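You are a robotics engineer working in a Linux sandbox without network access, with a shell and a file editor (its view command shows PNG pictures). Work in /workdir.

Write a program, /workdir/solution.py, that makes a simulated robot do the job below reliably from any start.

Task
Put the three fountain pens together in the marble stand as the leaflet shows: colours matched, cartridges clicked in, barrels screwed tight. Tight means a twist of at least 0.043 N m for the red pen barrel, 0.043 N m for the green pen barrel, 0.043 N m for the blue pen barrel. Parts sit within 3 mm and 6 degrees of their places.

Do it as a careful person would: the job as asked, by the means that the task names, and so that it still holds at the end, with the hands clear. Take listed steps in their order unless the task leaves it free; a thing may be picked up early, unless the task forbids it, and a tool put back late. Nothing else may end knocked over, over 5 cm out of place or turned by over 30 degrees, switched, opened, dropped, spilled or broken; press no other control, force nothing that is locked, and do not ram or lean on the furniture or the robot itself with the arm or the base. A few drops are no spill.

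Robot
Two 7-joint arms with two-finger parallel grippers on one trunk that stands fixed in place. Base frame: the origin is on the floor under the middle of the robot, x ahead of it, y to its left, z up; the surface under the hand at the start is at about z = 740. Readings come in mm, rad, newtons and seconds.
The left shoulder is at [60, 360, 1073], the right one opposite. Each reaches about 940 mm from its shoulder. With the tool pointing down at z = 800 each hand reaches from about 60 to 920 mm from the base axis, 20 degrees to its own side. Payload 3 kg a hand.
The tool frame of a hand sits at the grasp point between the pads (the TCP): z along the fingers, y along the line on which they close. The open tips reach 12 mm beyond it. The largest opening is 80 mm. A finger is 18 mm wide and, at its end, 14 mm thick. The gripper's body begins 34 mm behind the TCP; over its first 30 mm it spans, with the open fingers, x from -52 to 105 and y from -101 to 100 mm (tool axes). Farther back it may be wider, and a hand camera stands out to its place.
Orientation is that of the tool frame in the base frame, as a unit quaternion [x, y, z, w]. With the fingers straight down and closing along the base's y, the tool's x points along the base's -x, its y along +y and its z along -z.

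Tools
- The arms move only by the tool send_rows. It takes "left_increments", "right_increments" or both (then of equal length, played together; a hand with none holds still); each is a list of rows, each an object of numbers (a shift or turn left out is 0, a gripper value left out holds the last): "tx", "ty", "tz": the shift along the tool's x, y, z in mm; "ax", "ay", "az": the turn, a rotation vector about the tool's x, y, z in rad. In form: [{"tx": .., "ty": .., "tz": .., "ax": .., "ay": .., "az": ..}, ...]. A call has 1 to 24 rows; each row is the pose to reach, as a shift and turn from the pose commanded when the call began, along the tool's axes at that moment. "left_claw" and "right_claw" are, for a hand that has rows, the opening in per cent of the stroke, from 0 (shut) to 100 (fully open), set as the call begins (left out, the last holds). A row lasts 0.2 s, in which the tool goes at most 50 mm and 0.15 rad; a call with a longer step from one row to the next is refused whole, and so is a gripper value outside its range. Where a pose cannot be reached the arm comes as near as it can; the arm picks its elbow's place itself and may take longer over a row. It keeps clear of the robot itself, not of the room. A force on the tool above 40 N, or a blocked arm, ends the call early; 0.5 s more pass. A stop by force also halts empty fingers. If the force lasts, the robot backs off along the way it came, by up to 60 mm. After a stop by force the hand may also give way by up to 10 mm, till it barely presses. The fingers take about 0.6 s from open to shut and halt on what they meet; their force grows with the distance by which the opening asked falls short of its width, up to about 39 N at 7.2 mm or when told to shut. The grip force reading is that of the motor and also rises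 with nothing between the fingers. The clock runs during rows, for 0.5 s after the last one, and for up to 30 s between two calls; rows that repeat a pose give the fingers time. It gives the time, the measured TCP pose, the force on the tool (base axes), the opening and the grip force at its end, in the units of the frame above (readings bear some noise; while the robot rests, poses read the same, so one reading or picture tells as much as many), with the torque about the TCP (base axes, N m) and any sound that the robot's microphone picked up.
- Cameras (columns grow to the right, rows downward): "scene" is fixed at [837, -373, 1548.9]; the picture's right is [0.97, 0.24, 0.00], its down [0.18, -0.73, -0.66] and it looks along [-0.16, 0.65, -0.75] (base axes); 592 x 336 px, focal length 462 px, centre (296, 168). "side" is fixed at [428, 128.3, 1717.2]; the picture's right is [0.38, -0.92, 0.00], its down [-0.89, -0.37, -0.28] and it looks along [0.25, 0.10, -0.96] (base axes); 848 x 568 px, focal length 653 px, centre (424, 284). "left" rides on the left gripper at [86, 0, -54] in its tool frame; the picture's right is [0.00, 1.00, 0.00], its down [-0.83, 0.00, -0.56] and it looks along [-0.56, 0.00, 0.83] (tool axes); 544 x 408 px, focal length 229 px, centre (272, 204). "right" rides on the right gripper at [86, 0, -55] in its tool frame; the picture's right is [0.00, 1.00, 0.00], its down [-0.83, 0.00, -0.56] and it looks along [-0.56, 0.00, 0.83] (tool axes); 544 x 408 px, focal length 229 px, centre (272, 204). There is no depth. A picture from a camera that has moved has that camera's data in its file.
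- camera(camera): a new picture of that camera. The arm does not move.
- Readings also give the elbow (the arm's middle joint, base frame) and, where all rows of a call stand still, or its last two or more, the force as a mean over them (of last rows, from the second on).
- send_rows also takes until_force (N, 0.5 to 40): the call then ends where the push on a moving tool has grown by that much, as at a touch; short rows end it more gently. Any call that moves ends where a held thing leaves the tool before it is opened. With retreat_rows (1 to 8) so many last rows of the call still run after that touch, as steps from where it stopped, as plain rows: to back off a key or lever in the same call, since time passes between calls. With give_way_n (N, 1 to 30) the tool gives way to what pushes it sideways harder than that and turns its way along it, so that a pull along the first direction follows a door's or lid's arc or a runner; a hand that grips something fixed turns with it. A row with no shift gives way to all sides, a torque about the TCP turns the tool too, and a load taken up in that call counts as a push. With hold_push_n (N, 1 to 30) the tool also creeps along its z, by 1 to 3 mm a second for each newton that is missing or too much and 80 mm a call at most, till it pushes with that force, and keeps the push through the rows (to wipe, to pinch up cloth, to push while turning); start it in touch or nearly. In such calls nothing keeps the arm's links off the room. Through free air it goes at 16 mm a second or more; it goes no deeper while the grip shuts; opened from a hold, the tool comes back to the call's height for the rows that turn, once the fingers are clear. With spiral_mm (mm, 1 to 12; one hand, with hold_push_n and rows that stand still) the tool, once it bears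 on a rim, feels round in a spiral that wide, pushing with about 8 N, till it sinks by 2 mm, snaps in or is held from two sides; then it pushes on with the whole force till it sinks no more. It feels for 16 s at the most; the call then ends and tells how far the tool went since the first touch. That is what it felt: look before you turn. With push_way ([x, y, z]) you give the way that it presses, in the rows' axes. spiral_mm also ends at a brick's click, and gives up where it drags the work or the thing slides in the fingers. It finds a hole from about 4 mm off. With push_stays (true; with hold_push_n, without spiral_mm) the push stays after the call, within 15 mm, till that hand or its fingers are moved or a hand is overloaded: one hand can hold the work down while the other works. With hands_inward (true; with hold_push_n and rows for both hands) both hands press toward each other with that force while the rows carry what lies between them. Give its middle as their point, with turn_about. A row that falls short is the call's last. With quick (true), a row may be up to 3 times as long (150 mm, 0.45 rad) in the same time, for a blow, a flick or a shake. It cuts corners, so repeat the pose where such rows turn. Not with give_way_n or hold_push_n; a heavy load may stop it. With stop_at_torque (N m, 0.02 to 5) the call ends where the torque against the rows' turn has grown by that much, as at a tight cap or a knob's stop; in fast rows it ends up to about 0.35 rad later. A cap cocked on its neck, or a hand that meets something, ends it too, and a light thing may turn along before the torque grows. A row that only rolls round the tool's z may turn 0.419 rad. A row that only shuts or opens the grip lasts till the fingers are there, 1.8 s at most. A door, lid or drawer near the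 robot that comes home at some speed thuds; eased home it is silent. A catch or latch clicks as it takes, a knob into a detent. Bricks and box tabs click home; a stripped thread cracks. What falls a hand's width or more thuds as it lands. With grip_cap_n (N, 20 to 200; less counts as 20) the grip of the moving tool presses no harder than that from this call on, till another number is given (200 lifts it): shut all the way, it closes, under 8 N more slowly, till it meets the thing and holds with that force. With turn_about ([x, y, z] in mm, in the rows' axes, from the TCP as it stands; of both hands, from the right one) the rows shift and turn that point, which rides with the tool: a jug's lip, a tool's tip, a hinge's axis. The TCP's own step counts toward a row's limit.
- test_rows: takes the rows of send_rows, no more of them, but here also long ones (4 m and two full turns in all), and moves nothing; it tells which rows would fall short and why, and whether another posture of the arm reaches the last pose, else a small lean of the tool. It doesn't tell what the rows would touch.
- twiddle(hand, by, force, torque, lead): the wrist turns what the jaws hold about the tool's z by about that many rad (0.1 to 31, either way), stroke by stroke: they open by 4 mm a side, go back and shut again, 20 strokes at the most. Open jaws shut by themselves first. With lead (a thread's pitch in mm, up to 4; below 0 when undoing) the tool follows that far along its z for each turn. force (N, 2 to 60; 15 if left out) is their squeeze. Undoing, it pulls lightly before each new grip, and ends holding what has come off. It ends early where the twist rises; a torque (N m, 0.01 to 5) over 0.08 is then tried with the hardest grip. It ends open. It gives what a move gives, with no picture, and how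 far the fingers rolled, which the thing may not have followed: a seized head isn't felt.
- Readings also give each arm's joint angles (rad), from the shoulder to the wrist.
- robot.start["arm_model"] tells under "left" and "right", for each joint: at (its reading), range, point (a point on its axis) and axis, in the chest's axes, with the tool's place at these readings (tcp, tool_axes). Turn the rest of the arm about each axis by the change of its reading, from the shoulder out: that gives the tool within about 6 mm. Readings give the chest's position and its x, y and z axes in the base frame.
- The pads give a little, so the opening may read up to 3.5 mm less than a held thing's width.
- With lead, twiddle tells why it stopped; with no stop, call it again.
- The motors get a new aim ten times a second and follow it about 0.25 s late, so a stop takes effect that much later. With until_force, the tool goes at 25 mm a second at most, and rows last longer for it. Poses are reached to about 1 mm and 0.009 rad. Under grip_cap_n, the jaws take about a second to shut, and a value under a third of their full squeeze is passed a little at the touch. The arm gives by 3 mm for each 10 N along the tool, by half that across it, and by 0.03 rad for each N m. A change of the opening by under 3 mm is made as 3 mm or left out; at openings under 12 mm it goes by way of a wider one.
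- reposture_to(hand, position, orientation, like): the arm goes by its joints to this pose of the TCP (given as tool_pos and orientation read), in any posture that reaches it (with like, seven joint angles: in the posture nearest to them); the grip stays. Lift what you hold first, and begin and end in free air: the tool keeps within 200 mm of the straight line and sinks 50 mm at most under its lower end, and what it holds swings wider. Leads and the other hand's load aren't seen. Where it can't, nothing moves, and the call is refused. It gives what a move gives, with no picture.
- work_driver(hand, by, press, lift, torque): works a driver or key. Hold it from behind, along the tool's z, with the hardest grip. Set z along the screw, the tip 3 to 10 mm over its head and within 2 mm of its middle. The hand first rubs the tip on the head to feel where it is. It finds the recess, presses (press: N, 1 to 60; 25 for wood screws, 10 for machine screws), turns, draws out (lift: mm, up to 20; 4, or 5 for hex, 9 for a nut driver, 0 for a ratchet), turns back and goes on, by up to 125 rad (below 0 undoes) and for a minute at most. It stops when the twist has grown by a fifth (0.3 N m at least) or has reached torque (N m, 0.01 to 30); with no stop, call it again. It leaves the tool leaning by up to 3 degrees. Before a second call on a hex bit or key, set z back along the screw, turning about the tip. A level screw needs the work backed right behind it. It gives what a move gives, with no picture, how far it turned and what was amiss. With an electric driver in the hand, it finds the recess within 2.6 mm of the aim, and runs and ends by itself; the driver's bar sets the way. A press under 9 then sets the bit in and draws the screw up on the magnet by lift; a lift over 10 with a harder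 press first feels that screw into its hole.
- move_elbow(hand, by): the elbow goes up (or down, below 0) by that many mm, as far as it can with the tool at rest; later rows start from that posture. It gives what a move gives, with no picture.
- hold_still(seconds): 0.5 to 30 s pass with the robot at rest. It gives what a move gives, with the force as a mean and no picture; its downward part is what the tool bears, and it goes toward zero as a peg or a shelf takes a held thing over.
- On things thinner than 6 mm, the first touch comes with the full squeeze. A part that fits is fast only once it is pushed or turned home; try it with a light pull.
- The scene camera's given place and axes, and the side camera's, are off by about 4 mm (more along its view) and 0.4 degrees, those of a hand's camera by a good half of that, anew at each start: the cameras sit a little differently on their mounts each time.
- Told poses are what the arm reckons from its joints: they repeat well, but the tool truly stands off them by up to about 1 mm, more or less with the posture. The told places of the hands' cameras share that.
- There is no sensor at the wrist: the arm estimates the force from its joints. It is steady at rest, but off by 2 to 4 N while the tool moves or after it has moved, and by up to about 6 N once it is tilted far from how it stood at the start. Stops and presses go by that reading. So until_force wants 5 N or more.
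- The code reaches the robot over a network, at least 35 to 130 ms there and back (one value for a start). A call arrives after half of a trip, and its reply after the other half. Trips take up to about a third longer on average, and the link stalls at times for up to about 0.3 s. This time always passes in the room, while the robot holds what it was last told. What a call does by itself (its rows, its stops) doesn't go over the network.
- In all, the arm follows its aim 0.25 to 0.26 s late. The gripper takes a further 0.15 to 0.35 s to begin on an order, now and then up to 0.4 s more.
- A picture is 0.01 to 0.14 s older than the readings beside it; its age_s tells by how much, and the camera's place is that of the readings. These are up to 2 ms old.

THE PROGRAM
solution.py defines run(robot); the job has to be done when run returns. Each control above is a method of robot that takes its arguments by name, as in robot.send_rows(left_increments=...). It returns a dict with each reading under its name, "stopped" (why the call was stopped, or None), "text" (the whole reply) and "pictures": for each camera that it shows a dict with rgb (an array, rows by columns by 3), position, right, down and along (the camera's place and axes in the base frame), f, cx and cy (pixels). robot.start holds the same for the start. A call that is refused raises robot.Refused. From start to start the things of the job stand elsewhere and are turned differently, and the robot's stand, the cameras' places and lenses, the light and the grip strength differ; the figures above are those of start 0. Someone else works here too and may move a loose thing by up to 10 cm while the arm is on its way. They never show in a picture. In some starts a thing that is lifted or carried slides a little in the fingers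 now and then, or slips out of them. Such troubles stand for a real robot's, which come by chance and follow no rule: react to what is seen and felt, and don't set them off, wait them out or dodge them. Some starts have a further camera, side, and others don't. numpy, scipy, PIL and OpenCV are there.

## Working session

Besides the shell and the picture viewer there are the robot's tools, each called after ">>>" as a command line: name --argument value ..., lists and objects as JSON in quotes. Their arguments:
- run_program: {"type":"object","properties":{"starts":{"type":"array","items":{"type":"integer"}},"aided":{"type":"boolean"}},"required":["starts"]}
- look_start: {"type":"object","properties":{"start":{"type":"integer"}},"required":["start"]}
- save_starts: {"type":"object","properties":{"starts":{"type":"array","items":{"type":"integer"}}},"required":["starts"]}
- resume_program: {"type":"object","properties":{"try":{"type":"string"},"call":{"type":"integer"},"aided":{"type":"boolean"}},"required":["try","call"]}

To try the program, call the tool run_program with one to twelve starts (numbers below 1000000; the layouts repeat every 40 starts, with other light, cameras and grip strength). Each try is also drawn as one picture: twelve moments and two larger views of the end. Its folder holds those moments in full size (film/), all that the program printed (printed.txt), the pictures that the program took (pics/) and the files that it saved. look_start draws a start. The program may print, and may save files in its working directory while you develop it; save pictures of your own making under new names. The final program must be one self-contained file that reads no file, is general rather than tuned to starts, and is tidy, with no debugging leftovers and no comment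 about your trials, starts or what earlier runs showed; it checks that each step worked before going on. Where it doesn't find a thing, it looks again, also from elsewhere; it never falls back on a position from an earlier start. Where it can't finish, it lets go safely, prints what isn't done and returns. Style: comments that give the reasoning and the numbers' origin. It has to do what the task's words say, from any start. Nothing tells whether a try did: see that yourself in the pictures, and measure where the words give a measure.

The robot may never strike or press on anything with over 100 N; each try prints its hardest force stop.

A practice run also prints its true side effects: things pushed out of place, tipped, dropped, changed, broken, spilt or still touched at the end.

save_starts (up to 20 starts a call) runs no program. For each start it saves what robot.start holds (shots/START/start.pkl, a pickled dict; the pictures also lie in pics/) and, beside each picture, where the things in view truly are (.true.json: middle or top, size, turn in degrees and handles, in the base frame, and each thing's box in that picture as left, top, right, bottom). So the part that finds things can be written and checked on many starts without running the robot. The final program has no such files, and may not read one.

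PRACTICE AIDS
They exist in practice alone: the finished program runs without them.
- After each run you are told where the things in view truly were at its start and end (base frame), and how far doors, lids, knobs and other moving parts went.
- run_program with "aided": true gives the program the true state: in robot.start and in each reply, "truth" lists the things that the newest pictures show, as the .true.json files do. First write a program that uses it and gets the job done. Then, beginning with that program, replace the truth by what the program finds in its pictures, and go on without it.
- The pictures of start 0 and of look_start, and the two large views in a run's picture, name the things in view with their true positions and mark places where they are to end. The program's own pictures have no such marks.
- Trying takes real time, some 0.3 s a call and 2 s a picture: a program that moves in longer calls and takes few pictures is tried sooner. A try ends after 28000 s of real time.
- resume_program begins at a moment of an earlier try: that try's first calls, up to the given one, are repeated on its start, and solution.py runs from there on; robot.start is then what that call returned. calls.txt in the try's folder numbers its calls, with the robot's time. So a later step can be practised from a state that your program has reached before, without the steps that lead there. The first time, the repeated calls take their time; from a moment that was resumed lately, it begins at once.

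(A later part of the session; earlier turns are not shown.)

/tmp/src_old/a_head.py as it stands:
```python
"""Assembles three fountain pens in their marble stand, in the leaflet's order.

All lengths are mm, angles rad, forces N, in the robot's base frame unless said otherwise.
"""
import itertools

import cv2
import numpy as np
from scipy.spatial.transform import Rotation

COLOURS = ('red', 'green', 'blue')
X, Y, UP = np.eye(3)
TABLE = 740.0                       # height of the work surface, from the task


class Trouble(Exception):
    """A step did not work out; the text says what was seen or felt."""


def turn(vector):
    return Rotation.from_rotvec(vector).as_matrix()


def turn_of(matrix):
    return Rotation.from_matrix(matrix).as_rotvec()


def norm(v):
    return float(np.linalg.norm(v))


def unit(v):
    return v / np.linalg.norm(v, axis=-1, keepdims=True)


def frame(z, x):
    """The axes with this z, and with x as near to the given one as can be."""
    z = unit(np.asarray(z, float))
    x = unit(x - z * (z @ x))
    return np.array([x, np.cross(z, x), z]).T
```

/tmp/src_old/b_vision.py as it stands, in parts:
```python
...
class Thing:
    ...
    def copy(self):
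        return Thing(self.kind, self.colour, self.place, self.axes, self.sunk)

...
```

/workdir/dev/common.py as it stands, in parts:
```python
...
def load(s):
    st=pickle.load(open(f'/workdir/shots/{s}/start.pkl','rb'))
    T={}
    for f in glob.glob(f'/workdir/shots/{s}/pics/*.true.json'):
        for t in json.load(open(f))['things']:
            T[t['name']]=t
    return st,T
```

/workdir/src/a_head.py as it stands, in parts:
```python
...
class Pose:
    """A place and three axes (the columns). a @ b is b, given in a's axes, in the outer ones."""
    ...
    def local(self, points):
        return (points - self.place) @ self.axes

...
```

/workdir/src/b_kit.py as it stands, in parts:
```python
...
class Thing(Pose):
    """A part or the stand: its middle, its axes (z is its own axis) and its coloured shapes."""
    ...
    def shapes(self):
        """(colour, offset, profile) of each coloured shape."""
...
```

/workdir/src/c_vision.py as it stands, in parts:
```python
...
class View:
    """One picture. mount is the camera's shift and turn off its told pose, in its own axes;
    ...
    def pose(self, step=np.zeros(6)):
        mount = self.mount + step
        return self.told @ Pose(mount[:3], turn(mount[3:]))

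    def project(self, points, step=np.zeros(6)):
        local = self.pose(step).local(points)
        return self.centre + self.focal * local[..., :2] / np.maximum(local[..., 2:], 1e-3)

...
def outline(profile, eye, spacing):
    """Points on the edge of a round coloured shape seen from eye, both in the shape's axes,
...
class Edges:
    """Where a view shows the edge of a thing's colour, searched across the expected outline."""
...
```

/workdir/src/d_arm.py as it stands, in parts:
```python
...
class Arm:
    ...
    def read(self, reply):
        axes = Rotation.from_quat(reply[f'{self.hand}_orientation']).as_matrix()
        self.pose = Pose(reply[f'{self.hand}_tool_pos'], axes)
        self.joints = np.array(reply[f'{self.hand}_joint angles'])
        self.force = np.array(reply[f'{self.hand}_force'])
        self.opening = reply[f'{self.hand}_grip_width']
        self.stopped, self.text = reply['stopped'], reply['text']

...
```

```bash
cd /workdir; cat src/f_job.py; cat dev/tail.py dev/build.sh dev/t.py
```

```text
# ---------------------------------------------------------------------------------------------
# The job

# Views as (yaw, set back toward the shoulder, height over the floor). The wide ones take in the
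# whole kit. The near ones roll the hand a long way, which tells its camera's error from the place
# of what it sees.
WIDE_VIEWS = ((0, 170, 170), (55, 120, 130), (-55, 120, 130))
NEAR_VIEWS = ((-70, 30, 25), (0, 30, 10), (70, 30, 25))
CLICK_PUSH = (12, 22, 30, 34)       # push fits take 30 N at most, and the reading may be 4 N off
SCREW_PUSH = 20                     # presses the section on the rim, whose friction then holds it
ATTEMPTS = 5


class Job:
    def __init__(self, robot):
        self.robot = robot
        self.arms = [Arm(robot, 'left'), Arm(robot, 'right')]     # the one at work comes first
        self.scene = Scene()
        self.tight = set()

    def other(self, arm):
        return self.arms[arm is self.arms[0]]

    def park(self, arm):
        """Draws the hand back to its own side, above the leaflet's top."""
        home = upright([400, 270 * arm.side, TABLE + 340]) @ grasp(0, 0)
        if norm(arm.pose.place - home.place) > 10:
            arm.travel(home, self.scene.floor())

    def employ(self, arm):
        self.park(self.other(arm))
        self.arms = [arm, self.other(arm)]

    # Looking

    def look_at(self, arm, place, yaw, back, rise):
        outward, floor = arm.outward(place), self.scene.floor()
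        radius = min((place - arm.shoulder) @ outward - back, 730)      # an easy reach
        spot = upright(level(arm.shoulder) + radius * outward, bearing(outward) + yaw * DEGREE)
        arm.travel(arm.above(spot @ grasp(0, 0), floor + rise), floor)
        return arm.look()

    def stand_guesses(self):
        """Places to look for the stand at. The start's pictures come first: a drawing on the
        leaflet may pass for it in one of them, but not at the same place in several."""
        found = []
        for picture in self.robot.start['pictures'].values():
            found += find(stand_poses(), [View(picture, np.zeros(6))], 750 * X, 650)[:1]
        found.sort(key=lambda a: -sum(norm(a.place - b.place) < 30 for b in found))
        return [stand.place for stand in found[:1]] + [np.array([700, y, TABLE]) for y in (0, -250, 250)]

    def find_stand(self, guesses):
        for guess in guesses:
            # The parts lie to the stand's left, so the left arm gets a head start.
            self.employ(min(self.arms, key=lambda arm: norm(guess - arm.shoulder) - 50 * arm.side))
            views = [self.look_at(self.arms[0], guess, *view) for view in WIDE_VIEWS]
            for self.scene.stand in find(stand_poses(), views, guess, 400)[:1]:
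                return views
        raise Trouble('the stand is nowhere to be seen')

    def calibrate(self, arm, thing):
        """Fits the camera's mount to near views of a thing, and returns the views."""
        views = [self.look_at(arm, thing.place, *view) for view in NEAR_VIEWS]
        before = arm.mount.copy()
        seen, = fit([thing], [leeway(thing)], views, MOUNT_LEEWAY)
        if agreement(seen, views) < 0.5:
            arm.mount[:] = before
            raise Trouble(f'the {thing} is not where it was')
        arm.calibrated = True
        return views

    def survey(self, guesses):
        """Finds the stand and all loose parts afresh."""
        scene = self.scene
        views = self.find_stand(guesses)
        arm = self.arms[0]
        if not arm.calibrated:
            views += self.calibrate(arm, scene.stand)
        scene.stand = confirm(scene.stand, views) or scene.stand
        scene.loose.clear()
        scene.adopt(views)

    def check_stand(self, view):
        seen = confirm(self.scene.stand, [view])
        if not seen:
            raise Trouble('the stand is not where it was')
        self.scene.stand = seen

    def take_up(self, arm, part):
        """Notes the part as held. The pads centre it between them, and it may tilt about them."""
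        hold = arm.pose.inverse() @ part
        axis = unit(hold.axis * [1, 0, 1])
        arm.hold = hold.put(hold.place * [1, 0, 1], frame(axis, np.cross(Y, axis)))
        arm.hold.sunk, arm.hold.pivot = 0.0, arm.hold.local(PAD * UP)[2]
        self.scene.loose.pop(part.name, None)

    def check_hold(self, arm, view):
        """Measures how the part sits in the fingers."""
        if arm.opening < 3:
            part, arm.hold = arm.hold, None
            raise Trouble(f'the {part} has slipped out of the {arm}')
        seen, = fit([arm.pose @ arm.hold], [np.array([0.7, 0.3, 3, 0.005, 0.05, FIXED])], [view],
                    reaches=(12.0, 7.0, 4.0, 2.0, 2.0))
        arm.hold = arm.pose.inverse() @ seen

    # Handling

    def approach(self, arm, part, way, relook):
        """Brings the open hand to its grasp on the part. relook takes a view and returns the part
        as it is now; it is asked from the floor's height and again from just above the part."""
        floor = self.scene.floor()
        arm.grip(OPENING)
        goal = part @ way
        arm.travel(arm.above(goal.shifted(-60 * goal.axis), floor), floor)
        part = relook(arm.look())
        arm.feel(arm.above(part @ way, floor))
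        top = (part.balls()[:, 2] + part.balls()[:, 3]).max()
        if arm.feel(arm.above(part @ way, top + 8)) > 4:
            raise Trouble(f'something is in the way of the {arm} above the {part}')
        part = relook(arm.look())
        arm.settle(arm.above(part @ way, top + 8))
        if arm.feel(part @ way, step=10) > 3:
            raise Trouble(f'something is in the way of the {arm} at the {part}')
        return part

    def shut_on(self, arm, part):
        """The pads give, so the opening reads up to 3.5 under the width, which is 7 to 15."""
        arm.grip(0)
        if not 3 < arm.opening < 2 * RADIUS[part.kind] + 2:
            width = arm.opening
            arm.grip(OPENING)
            raise Trouble(f'the {arm} shut to {width} mm, not on the {part}')

    def pick(self, arm, part, way):
        def relook(view):
            seen = confirm(self.scene.loose[part.name], [view])
            if not seen:
                raise Trouble(f'the {part} is not where it was')
            self.scene.note(seen)
            return seen

        self.employ(arm)
        if not arm.calibrated:
            self.calibrate(arm, part)
        part = self.approach(arm, part, way, relook)
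        self.shut_on(arm, part)
        self.take_up(arm, part)
        arm.move(arm.above(arm.pose, self.scene.floor()), step=20)

    def hand_over(self, giver, grips):
        """The other hand takes the part by the first of the grips that has room. Returns that grip."""
        taker, floor = self.other(giver), self.scene.floor()
        meeting = plan_meeting(self.scene, giver, taker, next_grasp(giver, grips)[1])
        if meeting is not giver.pose:
            self.park(taker)
            giver.travel(meeting, floor)
        self.check_hold(giver, giver.look())
        grip, way = next_grasp(giver, grips)
        part = giver.pose @ giver.hold
        goal = part @ way
        taker.grip(OPENING)
        taker.travel(goal.shifted(-80 * goal.axis), floor)
        try:
            taker.feel(goal.shifted(-25 * goal.axis))
            taker.settle(goal.shifted(-25 * goal.axis))
            if taker.feel(goal, step=10) > 3:
                raise Trouble(f'the hands met before the {taker} was at the {part}')
            self.shut_on(taker, part)
        except Trouble:
            taker.move(goal.shifted(-80 * goal.axis))
            raise
        self.take_up(taker, part)
        giver.hold = None
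        giver.grip(OPENING)
        giver.move(giver.pose.shifted(-80 * giver.pose.axis))
        return grip

    def regrasp(self, holder, setter):
        """Passes the part to and fro till the setter has it by its upper end. A section lies flat
        and is gripped where the setter's fingers have to go, so it takes two hand-overs."""
        kind = holder.hold.kind
        costs = pitch_costs(self.scene, setter, holder.hold.name)
        pitch = min(costs, key=costs.get)
        top = [(top_grip(kind, pitch) + more, pitch) for more in (0, 2)]
        end = [(HALF_LENGTH[kind] + more, 0.0) for more in (-1, 1)]
        middle = [(MIDDLE_GRIP[kind] + more, SIDEWAYS) for more in (0, 2, 4)]
        low = [(LOW_GRIP[kind] - more, SIDEWAYS) for more in (0, 2, 4)]
        for _ in range(6):
            grip = self.hand_over(holder, low + middle if holder is setter else top + end + low)
            holder = self.other(holder)
            if grip in top:
                return
        raise Trouble(f'the {setter} did not get the {holder.hold} by its upper end')

    def mouth(self, name, view):
        """The middle of the opening or tip that the part has to go into or over."""
        kind, colour = name
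        if kind == 'section':
            return level(self.scene.seat(name).place) + RIM_HEIGHT * UP
        below = self.scene.seat((KINDS[KINDS.index(kind) - 1], colour))
        seen = confirm(below, [view]) or below
        tip = seen.at(HALF_LENGTH[below.kind])
        return level(tip) + below.at(HALF_LENGTH[below.kind])[2] * UP

    def insert(self, arm):
        """Lowers the held part till it rests in its pen."""
        scene, name, floor = self.scene, arm.hold.name, self.scene.floor()
        half = HALF_LENGTH[name[0]]
        self.employ(arm)
        cost, goal = best_seat(scene, arm, name, arm.hold)
        if np.isinf(cost):
            raise Trouble(f'the {arm} cannot reach the socket with the {arm.hold}')
        spin = bearing((goal @ arm.hold).axes[:, 0])

        def tool_at(foot):
            return upright(foot + half * UP, spin) @ arm.hold.inverse()

        arm.travel(arm.above(goal, floor), floor)
        for gap in (10, 5):
            view = arm.look()
            self.check_hold(arm, view)
            self.check_stand(view)
            mouth = self.mouth(name, view)
            start = tool_at(mouth + gap * UP)
            arm.feel(start.shifted(max(arm.pose.place[2] - start.place[2], 0) * UP))
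            if arm.feel(start) > 4:
                raise Trouble(f'something is in the way of the {arm.hold}')
        arm.settle(start)
        foot = scene.seat(name).at(-half)
        arm.feel(tool_at(mouth - 5 * UP), step=4)
        if not arm.stopped:
            arm.feel(tool_at(foot - 12 * UP), step=6)
        short = (arm.pose @ arm.hold).at(-half)[2] - foot[2]
        if abs(short - 1) > 4:
            raise Trouble(f'the {arm.hold} came to rest {short:.0f} mm above its seat')

    def press(self, arm, force, spot):
        """Pushes straight down with that force. The arm sags outward under load, so the rows
        steer the hand back over the spot."""
        arm.follow([arm.pose.shifted(level(spot - arm.pose.place))] * 7,
                   hold_push_n=force, push_way=(-UP @ arm.pose.axes).tolist())

    def ease(self, arm, force, spot):
        """Takes a push off again; the arm gives by 0.3 mm a newton at least."""
        rest = arm.force[2] - force
        for _ in range(3):
            if arm.force[2] - rest > 3:
                arm.move(arm.pose.shifted(level(spot - arm.pose.place) + 0.35 * (arm.force[2] - rest) * UP))

    def click(self, arm):
        spot = arm.pose.place
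        for force in CLICK_PUSH:
            self.press(arm, force, spot)
            clicked = any(word in arm.text for word in ('snap', 'click'))
            if clicked:
                break
        self.ease(arm, force, spot)
        if not clicked:
            raise Trouble(f'the {arm.hold} did not click')

    def release(self, arm):
        name, arm.hold = arm.hold.name, None
        arm.grip(OPENING)
        self.scene.seated.add(name)
        arm.move(arm.above(arm.pose, self.scene.floor()))
        view = arm.look()
        self.check_stand(view)
        if not confirm(self.scene.seat(name), [view]):
            self.scene.seated.remove(name)
            raise Trouble(f'the {name[1]} {name[0]} is not in its pen')

    def mount(self, name):
        holder = next((arm for arm in self.arms if arm.hold), None)
        if holder:
            setter = holder
        else:
            if name not in self.scene.loose:
                raise Trouble(f'the {name[1]} {name[0]} is nowhere to be seen')
            part = self.scene.loose[name]
            holder, way, setter = plan_fetch(self.scene, self.arms, part)
            self.pick(holder, part, way)
            if holder is not setter or not part.stands:
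                self.regrasp(holder, setter)
        self.insert(setter)
        if name[0] == 'cartridge':
            self.click(setter)
        self.release(setter)

    def barrel_height(self, colour, view):
        """How far the barrel's middle stands above the section's."""
        barrel, section = (confirm(self.scene.seat((kind, colour)), [view]) for kind in ('barrel', 'section'))
        return barrel.place[2] - section.place[2] if barrel and section else np.nan

    def screw(self, colour):
        """Turns the barrel down in strokes. The push keeps the section from turning along till
        the barrel is at its stop; after that both slip in the socket, so nothing can strip."""
        scene, name = self.scene, ('barrel', colour)
        arm, stroke = plan_stroke(scene, self.arms, colour)
        self.employ(arm)

        def relook(view):
            self.check_stand(view)
            self.barrel_height(colour, view)
            return scene.seat(name)

        barrel = self.approach(arm, scene.seat(name), stroke[0], relook)
        poses = [barrel @ way for way in stroke]
        (joints,), _ = arm.postures(poses[:1])
        sag = np.zeros(3)
        angle = (len(stroke) - 1) * 7.5 * DEGREE
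        for _ in range(int((THREAD_TURNS + 1.3) * 2 * np.pi / angle) + 1):
            self.shut_on(arm, barrel)
            rows = [pose.shifted(-sag) for pose in poses[:1] * 4 + poses]
            arm.follow(rows, hold_push_n=SCREW_PUSH, push_way=(-UP @ arm.pose.axes).tolist())
            stopped = arm.stopped
            arm.follow([arm.pose.shifted(sag + 0.4 * SCREW_PUSH * UP)] * 3, **{f'{arm.hand}_claw': OPENING / 0.8}
                       ) if not (drift := level(arm.pose.place - poses[-1].place)) is None else None
            sag += drift
            if stopped:
                raise Trouble(f'the stroke on the {barrel} was stopped: {stopped}')
            if abs(stroke[0].axis[2]) < 0.999:
                arm.follow(poses[::-1])
            arm.reposture(poses[0], joints)
        arm.move(arm.above(arm.pose, scene.floor()))
        relook(arm.look())
        self.tight.add(colour)

    def persist(self, step, subject):
        for attempt in range(ATTEMPTS):
            try:
                return step(subject)
            except Trouble as trouble:
                print(trouble)
                if attempt == ATTEMPTS - 1:
                    raise
                for arm in self.arms:
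                    if arm.lowest(arm.pose) < self.scene.floor():
                        arm.move(arm.above(arm.pose, self.scene.floor()))
                if not any(arm.hold for arm in self.arms):
                    self.survey([self.scene.stand.place])

    def work(self):
        self.survey(self.stand_guesses())
        # The far pen first: a hand that leans out to it passes low over the nearer ones.
        colours = sorted(COLOURS, key=lambda c: -norm(self.scene.seat(('section', c)).place - self.arms[0].shoulder))
        for kind, colour in itertools.product(KINDS, colours):
            self.persist(self.mount, (kind, colour))
            if kind == 'barrel':
                self.persist(self.screw, colour)


def run(robot):
    job = Job(robot)
    try:
        job.work()
    except Trouble as trouble:
        print('not done:', trouble)
    for arm in job.arms:
        job.park(arm)


# ======================= development logging =======================
import pickle as _pk, time as _tm, traceback as _tb, builtins as _bi
_L = open('log.txt', 'w'); _S = dict(n=0, t=0.0, job=None, truth={}, calls=0)
np.set_printoptions(suppress=True, precision=1, linewidth=200)
def _log(*a):
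    _bi.print('%6.1f #%d' % (_S['t'], _S['calls']), *a, file=_L, flush=True)
def print(*a):
    _log('PRINT', *a); _bi.print('%.0f' % _S['t'], *[str(x)[:150] for x in a])
def _fmt(x):
    if isinstance(x, Thing): return f'{x}@{x.place}/{(x.axis*100).round()}'
    if isinstance(x, Pose): return f'{x.place} z{(x.axis*100).round()} x{(x.axes[:,0]*100).round()}'
    if isinstance(x, (list, tuple)): return '[' + ', '.join(_fmt(y) for y in x[:4]) + (']' if len(x) < 5 else f'..{len(x)}]')
    if isinstance(x, float): return '%.2f' % x
    if isinstance(x, View): return 'v%d' % getattr(x, 'n', 0)
    return str(x)[:60] if not callable(x) else 'fn'
_call = Arm.call
def _c(self, control, **k):
    _S['calls'] += 1
    _call(self, control, **k)
    r = _S['last']; _S['t'] = r['time']
    ex = [l for l in r['text'].split('\n') if not l.startswith(('left_', 'right_', 'chest', 'time', 'left joints', 'right joints'))]
    o = {a: (len(b) if 'incr' in a else b) for a, b in k.items() if a not in ('position', 'like', 'orientation', 'hand', 'push_way')}
    _log('     ', self.hand[0], control[:4], list(o.values()), _fmt(self.pose), 'F', self.force, 'w', self.opening, 'elb', r[self.hand + '_elbow'][1], 'q4 %.2f' % self.joints[3], *[e[:140] for e in ex])
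Arm.call = _c
_read = Arm.read
def _r(self, reply):
    _S['last'] = reply; _read(self, reply)
Arm.read = _r
_NAMES = {'section': 'nib section', 'cartridge': 'ink cartridge', 'barrel': 'pen barrel'}
def _true(t):
    return _S['truth'].get('marble pen stand' if t.kind == 'stand' else f'{t.colour} {_NAMES[t.kind]}')
def _err(t):
    x = _true(t)
    return '' if not x else f"ERR {t.place - x['centre']} true {x['centre']} tilt {x['tilt']} yaw {x['yaw']}"
def _look(self):
    _S['calls'] += 1
    r = self.robot.camera(camera=self.hand); p = r['pictures'][self.hand]
    _S['truth'] = {x['name']: x for x in r.get('truth') or []}
    bl = self.pose.carry(corners(hand_boxes(self.opening)[:5]))
    v = View(p, self.mount, bl); _S['n'] += 1; v.n = _S['n']
    q = dict(p); ok, q['rgb'] = cv2.imencode('.png', np.asarray(p['rgb'], np.uint8))
    sc = _S['job'].scene
    def d(t): return t and dict(t.__dict__)
    _pk.dump(dict(pic=q, truth=_S['truth'], mount=self.mount.copy(), blinds=bl, pose=d(self.pose), hold=d(self.hold), opening=self.opening,
                  things=[d(t) for t in sc.things()], hand=self.hand, call=_S['calls']), open('v%03d.pkl' % v.n, 'wb'))
    _log('   look', self.hand, 'v%d' % v.n)
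    return v
Arm.look = _look
def _wrap(owner, name, after=None, quiet=False):
    f = getattr(owner, name) if owner else globals()[name]
    def g(*a, **k):
        if not quiet: _log(name, *[_fmt(x) for x in a[1:]])
        t0 = _tm.process_time(); r = f(*a, **k)
        if after: after(r, a)
        elif not owner: _log('  ->', name, _fmt(r), '%.1fs' % (_tm.process_time() - t0))
        return r
    if owner: setattr(owner, name, g)
    else: globals()[name] = g
for _n in 'survey pick hand_over insert click release mount screw park'.split(): _wrap(Job, _n)
for _n in 'plan_fetch plan_stroke plan_meeting next_grasp'.split(): _wrap(None, _n, quiet=True)
_wrap(Job, 'calibrate', lambda r, a: _log('  mount', a[1].mount[:3], a[1].mount[3:] / DEGREE * 10))
_wrap(Scene, 'adopt', lambda r, a: [_log('  have', _fmt(t), _err(t)) for t in a[0].things()], quiet=True)
_wrap(Job, 'barrel_height', lambda r, a: _log('  height', a[1], '%.2f' % r), quiet=True)
_wrap(Job, 'mouth', lambda r, a: _log('  mouth', r, 'off', r - a[0].scene.seat(a[1]).place), quiet=True)
_wrap(Job, 'take_up', lambda r, a: _log('  took', _fmt(a[1].hold)), quiet=True)
_wrap(Job, 'check_hold', lambda r, a: _log('  hold', _fmt(a[1].hold), 'agree %.2f' % agreement(a[1].pose @ a[1].hold, [a[2]]), _err(a[1].pose @ a[1].hold)), quiet=True)
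_confirm = confirm
def confirm(thing, views):
    r = _confirm(thing, views)
    if len(views) == 1 and hasattr(views[0], 'n'):
        s = r or fit([thing], [leeway(thing)], views)[0]
        _log('  confirm', 'OK' if r else 'NO', _fmt(s), 'moved', s.place - thing.place, 'a %.2f l %.2f' % (agreement(s, views), likeness(s, s.place[None], views)[0]), _err(s))
    return r
_init = Job.__init__
def _i(self, robot):
    _S['job'] = self; _init(self, robot)
Job.__init__ = _i
_run = run
def run(robot):
    t0 = _tm.time()
    try:
        _run(robot)
    except Exception:
        _log(_tb.format_exc()); _bi.print(_tb.format_exc()[-600:])
    _bi.print('end t=%.0f calls=%d pics=%d real=%.0f cpu=%.0f' % (_S['t'], _S['calls'], _S['n'], _tm.time() - t0, _tm.process_time()))
cd /workdir; cat src/*.py > final.py; if [ "$1" = final ]; then cp final.py solution.py; else cat final.py dev/tail.py $1 > solution.py; fi; python3 -c "import ast;ast.parse(open('/workdir/solution.py').read())"; wc -l final.py
import sys,time
from data import *
exec(open('../final.py').read())
from vt import true_things
import vt
def conv(t): return Thing(t.kind,t.colour,t.place,t.axes,t.sunk)
for s in map(int,sys.argv[1:]):
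    st,T=load(s)
    class R: start=st
    j=Job(R); sc=j.scene
    try: TT=[conv(t) for t in true_things(T)]
    except KeyError: print(s,'incomplete truth'); continue
    sc.stand=TT[0]
    for t in TT[1:]: sc.note(t)
    j.arms.sort(key=lambda arm: norm(sc.stand.place - arm.shoulder) - 50 * arm.side)
    cols=sorted(COLOURS,key=lambda c:-norm(sc.seat(('section',c)).place-j.arms[0].shoulder)); out=[]; t0=time.time()
    def desc(p,a): return '%d/%d'%(np.degrees(np.arccos(min(1,-p.axis[2])))+.5,np.degrees((bearing(-p.axes[:,0])-bearing(a.outward(p.place))+np.pi)%(2*np.pi)-np.pi))
    for k,c in itertools.product(KINDS,cols):
        p=sc.loose[k,c]
        try:
            a,w,b=plan_fetch(sc,j.arms,p)
            pc=pitch_costs(sc,b,p.name); pitch=min(pc,key=pc.get)
            o=k[0]+c[0]+':'+a.hand[0]+desc(p@w,a)+'>'+b.hand[0]
            cost,g=best_seat(sc,b,p.name,(w if p.stands and a is b else grasp(top_grip(k,pitch),pitch)).inverse()); o+=desc(g,b)+'(%.0f)'%cost
            if k=='section' : o+='r%d'%np.degrees(np.arcsin((p@w).axes[2,1]*np.sign((p@w).axes[1,1])))
            j.arms=[b,j.other(b)]
        except Trouble as e: o=k[0]+c[0]+':FAIL'
        del sc.loose[k,c]; sc.seated.add((k,c))
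        if k=='barrel':
            try:
                a,st_=plan_stroke(sc,j.arms,c); o+=' S'+a.hand[0]+desc(sc.seat((k,c))@st_[0],a)+'x%d'%((len(st_)-1)*7.5)
            except Trouble: o+=' SFAIL'
        out.append(o)
    print(s,' '.join(out),'%.0fs'%(time.time()-t0),flush=True)
```

```bash
cd /workdir; ls runs/016_start1 | head -50; cat dev/vt.py dev/shape.py dev/mont.py dev/common.py dev/data.py; grep -E "confirm|hold|mount|PRINT" runs/016_start1/log.txt | cut -c1-200 | head -50
```

```text
calls.txt
film
film.png
log.txt
pics
printed.txt
solution.py
v001.pkl
v002.pkl
v003.pkl
v004.pkl
v005.pkl
v006.pkl
v007.pkl
v008.pkl
v009.pkl
v010.pkl
v011.pkl
v012.pkl
v013.pkl
v014.pkl
v015.pkl
v016.pkl
v017.pkl
v018.pkl
v019.pkl
v020.pkl
v021.pkl
v022.pkl
v023.pkl
v024.pkl
v025.pkl
import sys,time
from data import *
exec(''.join(open('../src/'+f).read() for f in ('a_head.py','b_kit.py','c_vision.py')))
def true_things(T):
    out=[]
    S=T['marble pen stand']; out.append(Thing('stand',None,[*S['centre'][:2],RING_HEIGHT],turn(UP*np.radians(S['yaw']))))
    for c in COLOURS:
        n=T[c+' nib section']; a=np.radians(n['yaw']+90)
        out.append(Thing('section',c,[*n['centre'][:2],761.3],frame([np.cos(a),np.sin(a),0],UP)))
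        out.append(Thing('cartridge',c,T[c+' ink cartridge']['centre'],np.eye(3),16.))
        out.append(Thing('barrel',c,T[c+' pen barrel']['centre'],np.eye(3)))
    return out
def leeway(t):
    if t.kind=='stand': return np.array([9,9,.5,.002,.002,.1])
    if abs(t.axis[2])<.5: return np.array([.7,9,9,.2,.01,1e-6])
    return np.array([9,9,.7,.01,.01,1e-6])
def draw(view,things,sc=3,crop=None):
    im=cv2.resize(view.rgb[...,::-1].astype(np.uint8),None,fx=sc,fy=sc,interpolation=cv2.INTER_CUBIC)
    for t in things:
        e=Edges(t,view,2.0)
        eye=t.local(view.pose().place)
        for c,o,pr in t.shapes():
            for p in view.project(t.place+(outline(pr,eye-o,1.0)[0]+o)@t.axes.T):
                if abs(p).max()<2000: cv2.circle(im,tuple((p*sc).astype(int).tolist()),0,(255,255,0),-1)
        for p in e.found: cv2.circle(im,tuple((p*sc).astype(int).tolist()),1,(0,255,255),-1)
    if crop: im=im[crop[1]*sc:crop[3]*sc,crop[0]*sc:crop[2]*sc]
    return im
if __name__=='__main__':
    res={}
    for s in STARTS:
        t0=time.time()
        mount=np.zeros(6); V=[View(d['pic'],mount) for d in views(f'../runs/014_start{s}')]
        T=true_things(truth_of(s))
        F=fit(T,[leeway(t) for t in T],V,np.array([2.5]*3+[.005]*3))
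        res[s]=(mount,[(f.place,f.axes) for f in F])
        E=np.array([f.place-t.place for f,t in zip(F,T)])
        print(s,'mount',mount[:3].round(2),np.degrees(mount[3:]).round(2),'err mean',E.mean(0).round(2),'sd',E.std(0).round(2),'agree',' '.join('%.2f'%agreement(f,V) for f in F),'%.1fs'%(time.time()-t0))
        if s==44: cv2.imwrite('m.png',np.vstack([draw(V[k],F,3,(20,0,524,250)) for k in (6,7,8)]))
    pickle.dump(res,open('cal.pkl','wb'))
from vt import *
import collections
exec(sys.argv[1] if len(sys.argv)>1 else '')
acc=collections.defaultdict(list); Z=collections.defaultdict(list); M=[]
for s in STARTS:
    mount=np.zeros(6); V=[View(d['pic'],mount) for d in views(f'../runs/014_start{s}')]
    T=true_things(truth_of(s))
    L=[leeway(t) for t in T]
    for l,t in zip(L,T): l[0 if t.kind=='section' else 2]=2
    F=fit(T,L,V,np.array([2.5]*3+[.005]*3))
    dz=(V[2].told.axes@mount[:3])[2]
    M.append(np.r_[mount,dz])
    for f,t in zip(F,T):
        Z[f.kind].append(np.r_[f.place[2]-t.place[2]-dz,(f.place-t.place-np.mean([a.place-b.place for a,b in zip(F,T)],0))@t.axis])
        for v in V[3:]:
            d=norm(v.pose().place-f.place)
            if d>260: continue
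            e=Edges(f,v,3.0); m=e.misses(f)*d/v.focal*0.9
            for p,x in zip(e.points,m):
                if f.kind=='stand':
                    k=round(p[0]/68); q=p-[68*k,0,0]
                    acc[f.kind,round(p[2],1),'all'].append(x)
                    if k and abs(q[0])>12: acc[f.kind,0,'outer' if q[0]*k>0 else 'inner'].append(x)
                else:
                    vs=[a for a,b in f.shapes()[0][2]]
                    if min(abs(p[2]-a) for a in vs)<1e-6: acc[f.kind,round(p[2],1),'arc'].append(x)
                    else: acc[f.kind,np.floor(p[2]/5)*5+2.5,'flank'].append(x)
for k in sorted(acc): print(k,len(acc[k]),'%.2f'%-np.median(acc[k]),'iqr %.2f'%np.subtract(*np.percentile(acc[k],[75,25])))
for k in Z: print(k,'z true(if mount unbiased)-model, along',np.mean(Z[k],0).round(2),np.std(Z[k],0).round(2))
print(np.mean(M,0).round(4),np.std(M,0).round(4))
import sys,cv2,numpy as np,pickle
def rd(f):
    if f.endswith('.pkl'):
        d=pickle.load(open(f,'rb')); return np.ascontiguousarray((d['pic'] if 'pic' in d else d)['rgb'][...,::-1])
    return cv2.imread(f)
def mont(fs,out,cols=3,scale=1.0,crop=None):
    ims=[]
    for f in fs:
        im=rd(f)
        if crop: im=im[crop[1]:crop[3],crop[0]:crop[2]]
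        im=cv2.resize(im,None,fx=scale,fy=scale,interpolation=cv2.INTER_CUBIC)
        cv2.putText(im,f.split('/')[-1],(4,16),0,0.5,(0,255,255),1)
        ims.append(im)
    h=max(i.shape[0] for i in ims); w=max(i.shape[1] for i in ims)
    ims=[cv2.copyMakeBorder(i,0,h-i.shape[0],0,w-i.shape[1],0) for i in ims]
    while len(ims)%cols: ims.append(np.zeros_like(ims[0]))
    cv2.imwrite(out,np.vstack([np.hstack(ims[i:i+cols]) for i in range(0,len(ims),cols)]))
if __name__=='__main__':
    crop=None
    a=sys.argv[1:]
    cols=int(a[0]); sc=float(a[1]); a=a[2:]
    if ',' in a[0]: crop=list(map(int,a[0].split(','))); a=a[1:]
    mont(a,'/workdir/dev/m.png',cols,sc,crop)
import json,glob,pickle,numpy as np,cv2
def load(s):
    st=pickle.load(open(f'/workdir/shots/{s}/start.pkl','rb'))
    T={}
    for f in glob.glob(f'/workdir/shots/{s}/pics/*.true.json'):
        for t in json.load(open(f))['things']:
            T[t['name']]=t
    return st,T
import glob,pickle,numpy as np,cv2
from common import load
def views(run):
    out=[]
    for f in sorted(glob.glob(run+'/v*.pkl')):
        d=pickle.load(open(f,'rb')); d['file']=f; out.append(d)
    return out
def truth_of(s):
    return load(s%40)[1]
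STARTS=[40,42,44,47,49,53,57,63,68,73]
  23.9 #15   mount [-0.1 -0.6  2.7] [ 0.8 -0.2 -0.1]
  23.9 #15 mount [section, red]
  31.4 #18   confirm OK red section@[627.1 165.2 761. ]/[100.  -5.   0.] moved [-0.5 -0.5  0.1] a 0.92 l 0.87 ERR [ 0.1  0.2 -0. ] true [627.0, 165.0, 761.0] tilt 90 yaw -93.0
  36.6 #21   confirm OK red section@[625.4 165.5 761.2]/[100.  -6.   1.] moved [-1.8  0.2  0.3] a 0.72 l 0.79 ERR [-1.6  0.5  0.2] true [627.0, 165.0, 761.0] tilt 90 yaw -93.0
  49.1 #29   hold red section@[11.7  0.2  3.8]/[-100.   -0.   -1.] agree 0.42 ERR [-0.3 -0.5 -4.2] true [680.0, 80.0, 1011.0] tilt 1 yaw 159.0
  65.2 #39   hold red section@[-11.8   0.    2.8]/[-100.    0.   -3.] agree 0.45 ERR [-0.9  0.3 -4.3] true [680.0, 79.0, 1012.0] tilt 1 yaw 159.0
  86.8 #52   hold red section@[-0.7 -0.2 18.2]/[   5.    0. -100.] agree 0.78 ERR [ 1.9 -0.2 -2.6] true [730.0, 182.0, 904.0] tilt 1 yaw -121.0
  86.8 #52   confirm OK stand@[737.7 250.6 761.3]/[ -0.  -0. 100.] moved [ 0.4  0.  -0.1] a 0.77 l 0.73 ERR [ 0.7 -0.4 -9.7] true [737.0, 251.0, 771.0] tilt 0 yaw 85.0
  90.6 #55   hold red section@[-0.8 -0.1 18.3]/[   5.    0. -100.] agree 0.72 ERR [ 1.9 -0.8 -1.9] true [730.0, 184.0, 845.0] tilt 2 yaw -121.0
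  90.6 #55   confirm OK stand@[737.4 250.9 761.3]/[ -0.   0. 100.] moved [-0.4  0.3 -0.1] a 0.78 l 0.74 ERR [ 0.4 -0.1 -9.7] true [737.0, 251.0, 771.0] tilt 0 yaw 85.0
  99.6 #64   confirm OK stand@[737.3 250.8 761.2]/[ -0.   0. 100.] moved [-0.1 -0.1 -0. ] a 0.78 l 0.72 ERR [ 0.3 -0.2 -9.8] true [737.0, 251.0, 771.0] tilt 0 yaw 85.0
  99.6 #64   confirm NO red section@[730.2 183.3 796.7]/[  1.   0. 100.] moved [-0.4  0.2 -0.3] a 0.59 l -0.12 ERR [ 0.2  0.3 -0.3] true [730.0, 183.0, 797.0] tilt 0 yaw -122.0
  99.6 #64 PRINT the red section is not in its pen
 110.0 #73 mount [section, red]
 110.0 #73 PRINT no hand can bring the red section to its socket
 121.9 #80 mount [section, red]
 121.9 #80 PRINT the red section is nowhere to be seen
 133.2 #87 mount [section, red]
 133.2 #87 PRINT no hand can bring the red section to its socket
 145.4 #94 mount [section, red]
 145.4 #94 PRINT no hand can bring the red section to its socket
 145.4 #94 PRINT not done: no hand can bring the red section to its socket
```

View /workdir/start0/pics/000_side.png

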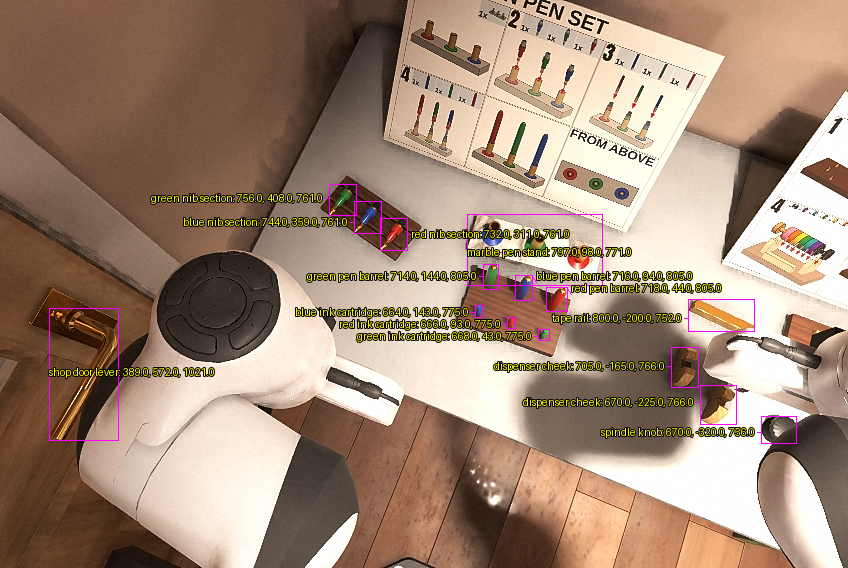

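```bash
cd /workdir/dev; cat > vv.py <<'E'
import sys,glob,pickle,time
exec(''.join(open('/workdir/src/'+f).read() for f in ('a_head.py','b_kit.py','c_vision.py','d_arm.py','e_scene.py')))
np.set_printoptions(suppress=True,precision=2,linewidth=200)
def mk(d):
    if not d: return None
    t=Thing.__new__(Thing) if 'kind' in d else Pose.__new__(Pose); t.__dict__.update(d); return t
def ld(run,n):
    f=f'/workdir/runs/{run}/v{n:03d}.pkl'
    d=pickle.load(open(f,'rb')); p=dict(d['pic']); p['rgb']=cv2.imdecode(p['rgb'],1)
    v=View(p,d['mount'].copy(),d['blinds']); v.truth=d['truth']; v.tool=mk(d['pose']); v.hold=mk(d['hold']); v.things=[mk(t) for t in d['things']]; v.opening=d['opening']; v.hand=d['hand']; v.n=n
    return v
def draw(view,things,sc=3,crop=None,edges=True):
    im=cv2.resize(view.rgb[...,::-1].astype(np.uint8),None,fx=sc,fy=sc,interpolation=cv2.INTER_CUBIC)
    for t in things:
        e=Edges(t,view,2.0)
        eye=t.local(view.pose().place)
        for c,o,pr in t.shapes():
            for p in view.project(t.place+(outline(pr,eye-o,1.0)[0]+o)@t.axes.T):
                if abs(p).max()<2000: cv2.circle(im,tuple((p*sc).astype(int).tolist()),1,(255,255,0),-1)
        if edges:
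          for p in e.found: cv2.circle(im,tuple((p*sc).astype(int).tolist()),1,(0,255,255),-1)
    if crop: im=im[crop[1]*sc:crop[3]*sc,crop[0]*sc:crop[2]*sc].copy()
    cv2.putText(im,'v%d'%view.n,(4,16),0,0.5,(0,255,255),1)
    return im
def grid(ims,cols,out='/workdir/dev/m.png'):
    h=max(i.shape[0] for i in ims); w=max(i.shape[1] for i in ims)
    ims=[cv2.copyMakeBorder(i,0,h-i.shape[0],0,w-i.shape[1],0) for i in ims]
    while len(ims)%cols: ims.append(np.zeros_like(ims[0]))
    cv2.imwrite(out,np.vstack([np.hstack(ims[i:i+cols]) for i in range(0,len(ims),cols)]))
def allthings(v): return v.things+([v.tool@v.hold] if v.hold else [])
if __name__=='__main__':
    run=sys.argv[1]; cols=int(sys.argv[2]); sc=int(sys.argv[3]); crop=list(map(int,sys.argv[4].split(',')))
    V=[ld(run,int(n)) for n in sys.argv[5:]]
    grid([draw(v,allthings(v),sc,crop) for v in V],cols)
E
python3 vv.py 016_start1 3 4 200,130,340,290 8 9 10 11 12 13
```

```text
(no output)
```

View /workdir/dev/m.png

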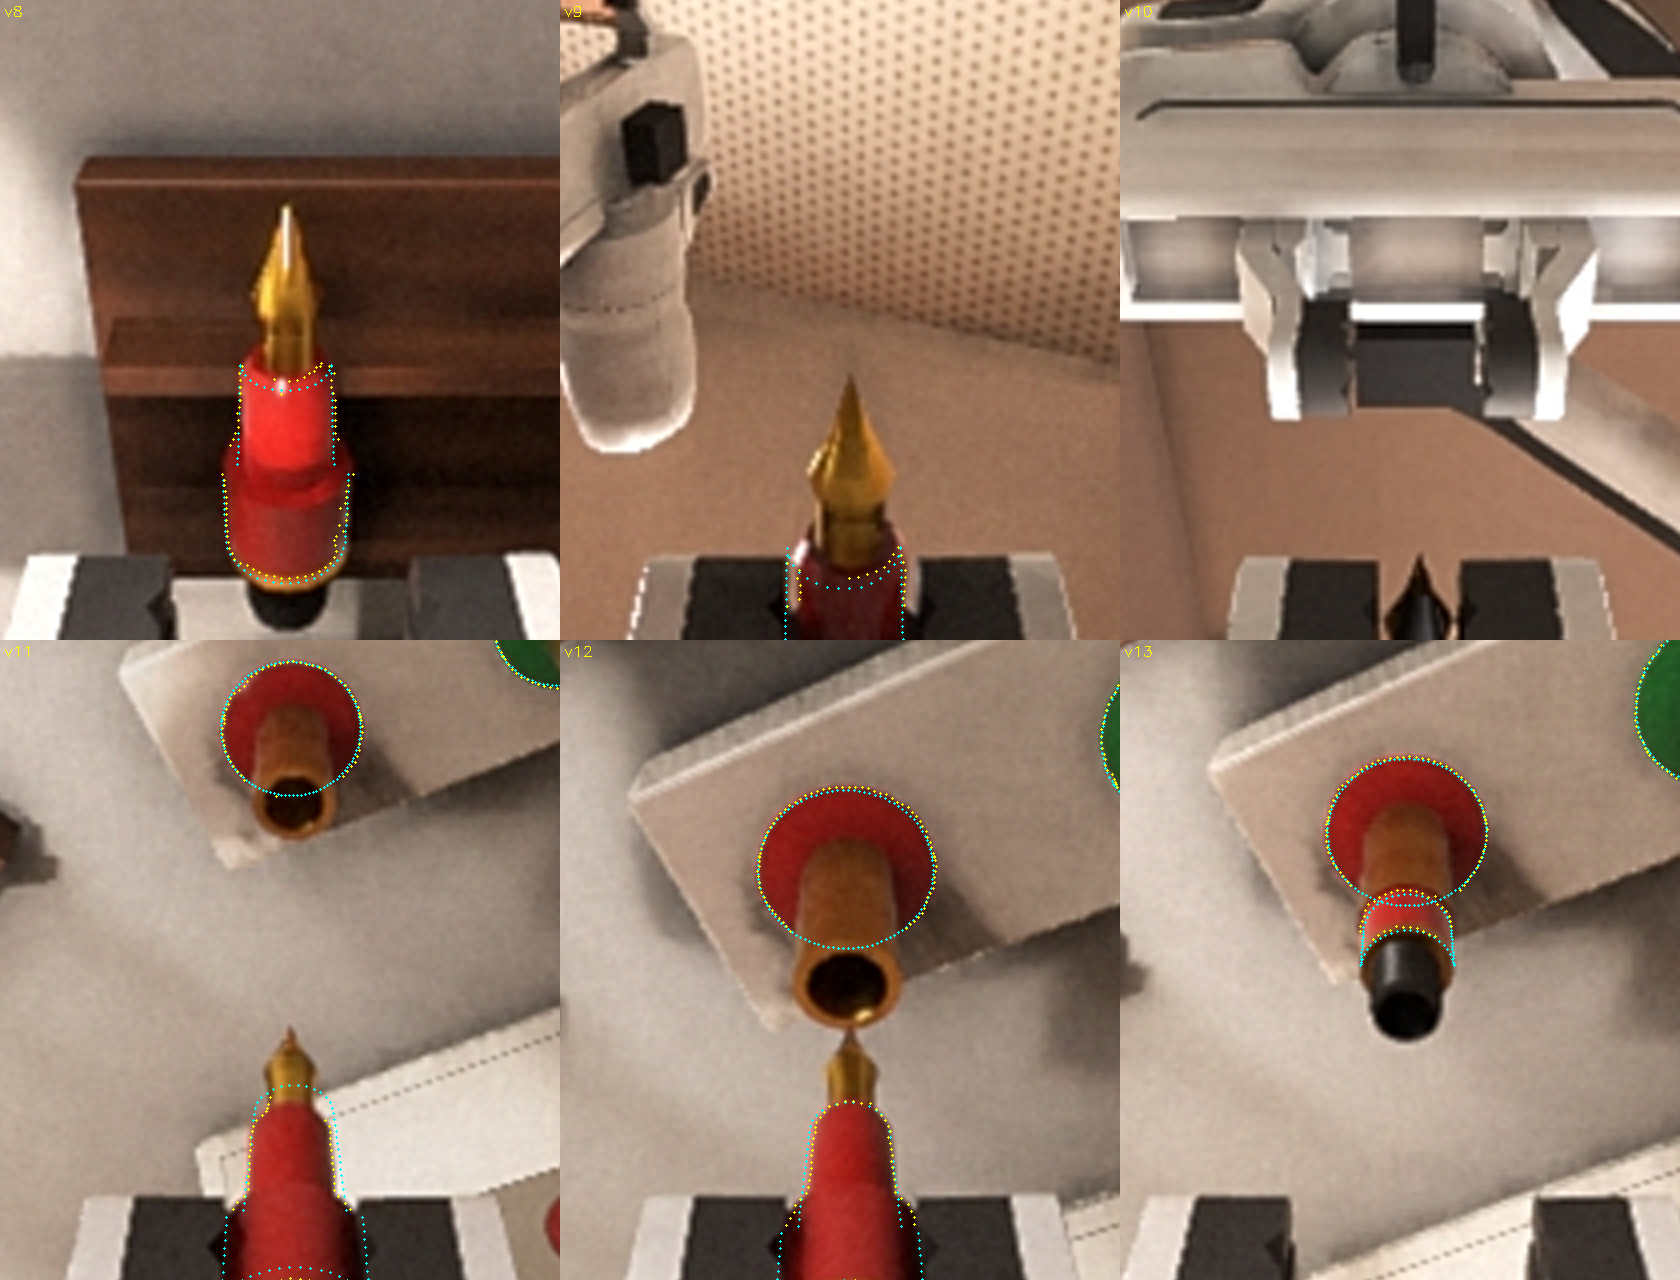

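```bash
cd /workdir/dev; python3 - <<'E'
from vv import *
V=[ld('016_start1',n) for n in (9,10,11)]+[ld('016_start0',n) for n in (9,10,11)]
grid([draw(v,allthings(v),3,(190,200,350,400)) for v in V],3)
E
```

```text
(no output)
```

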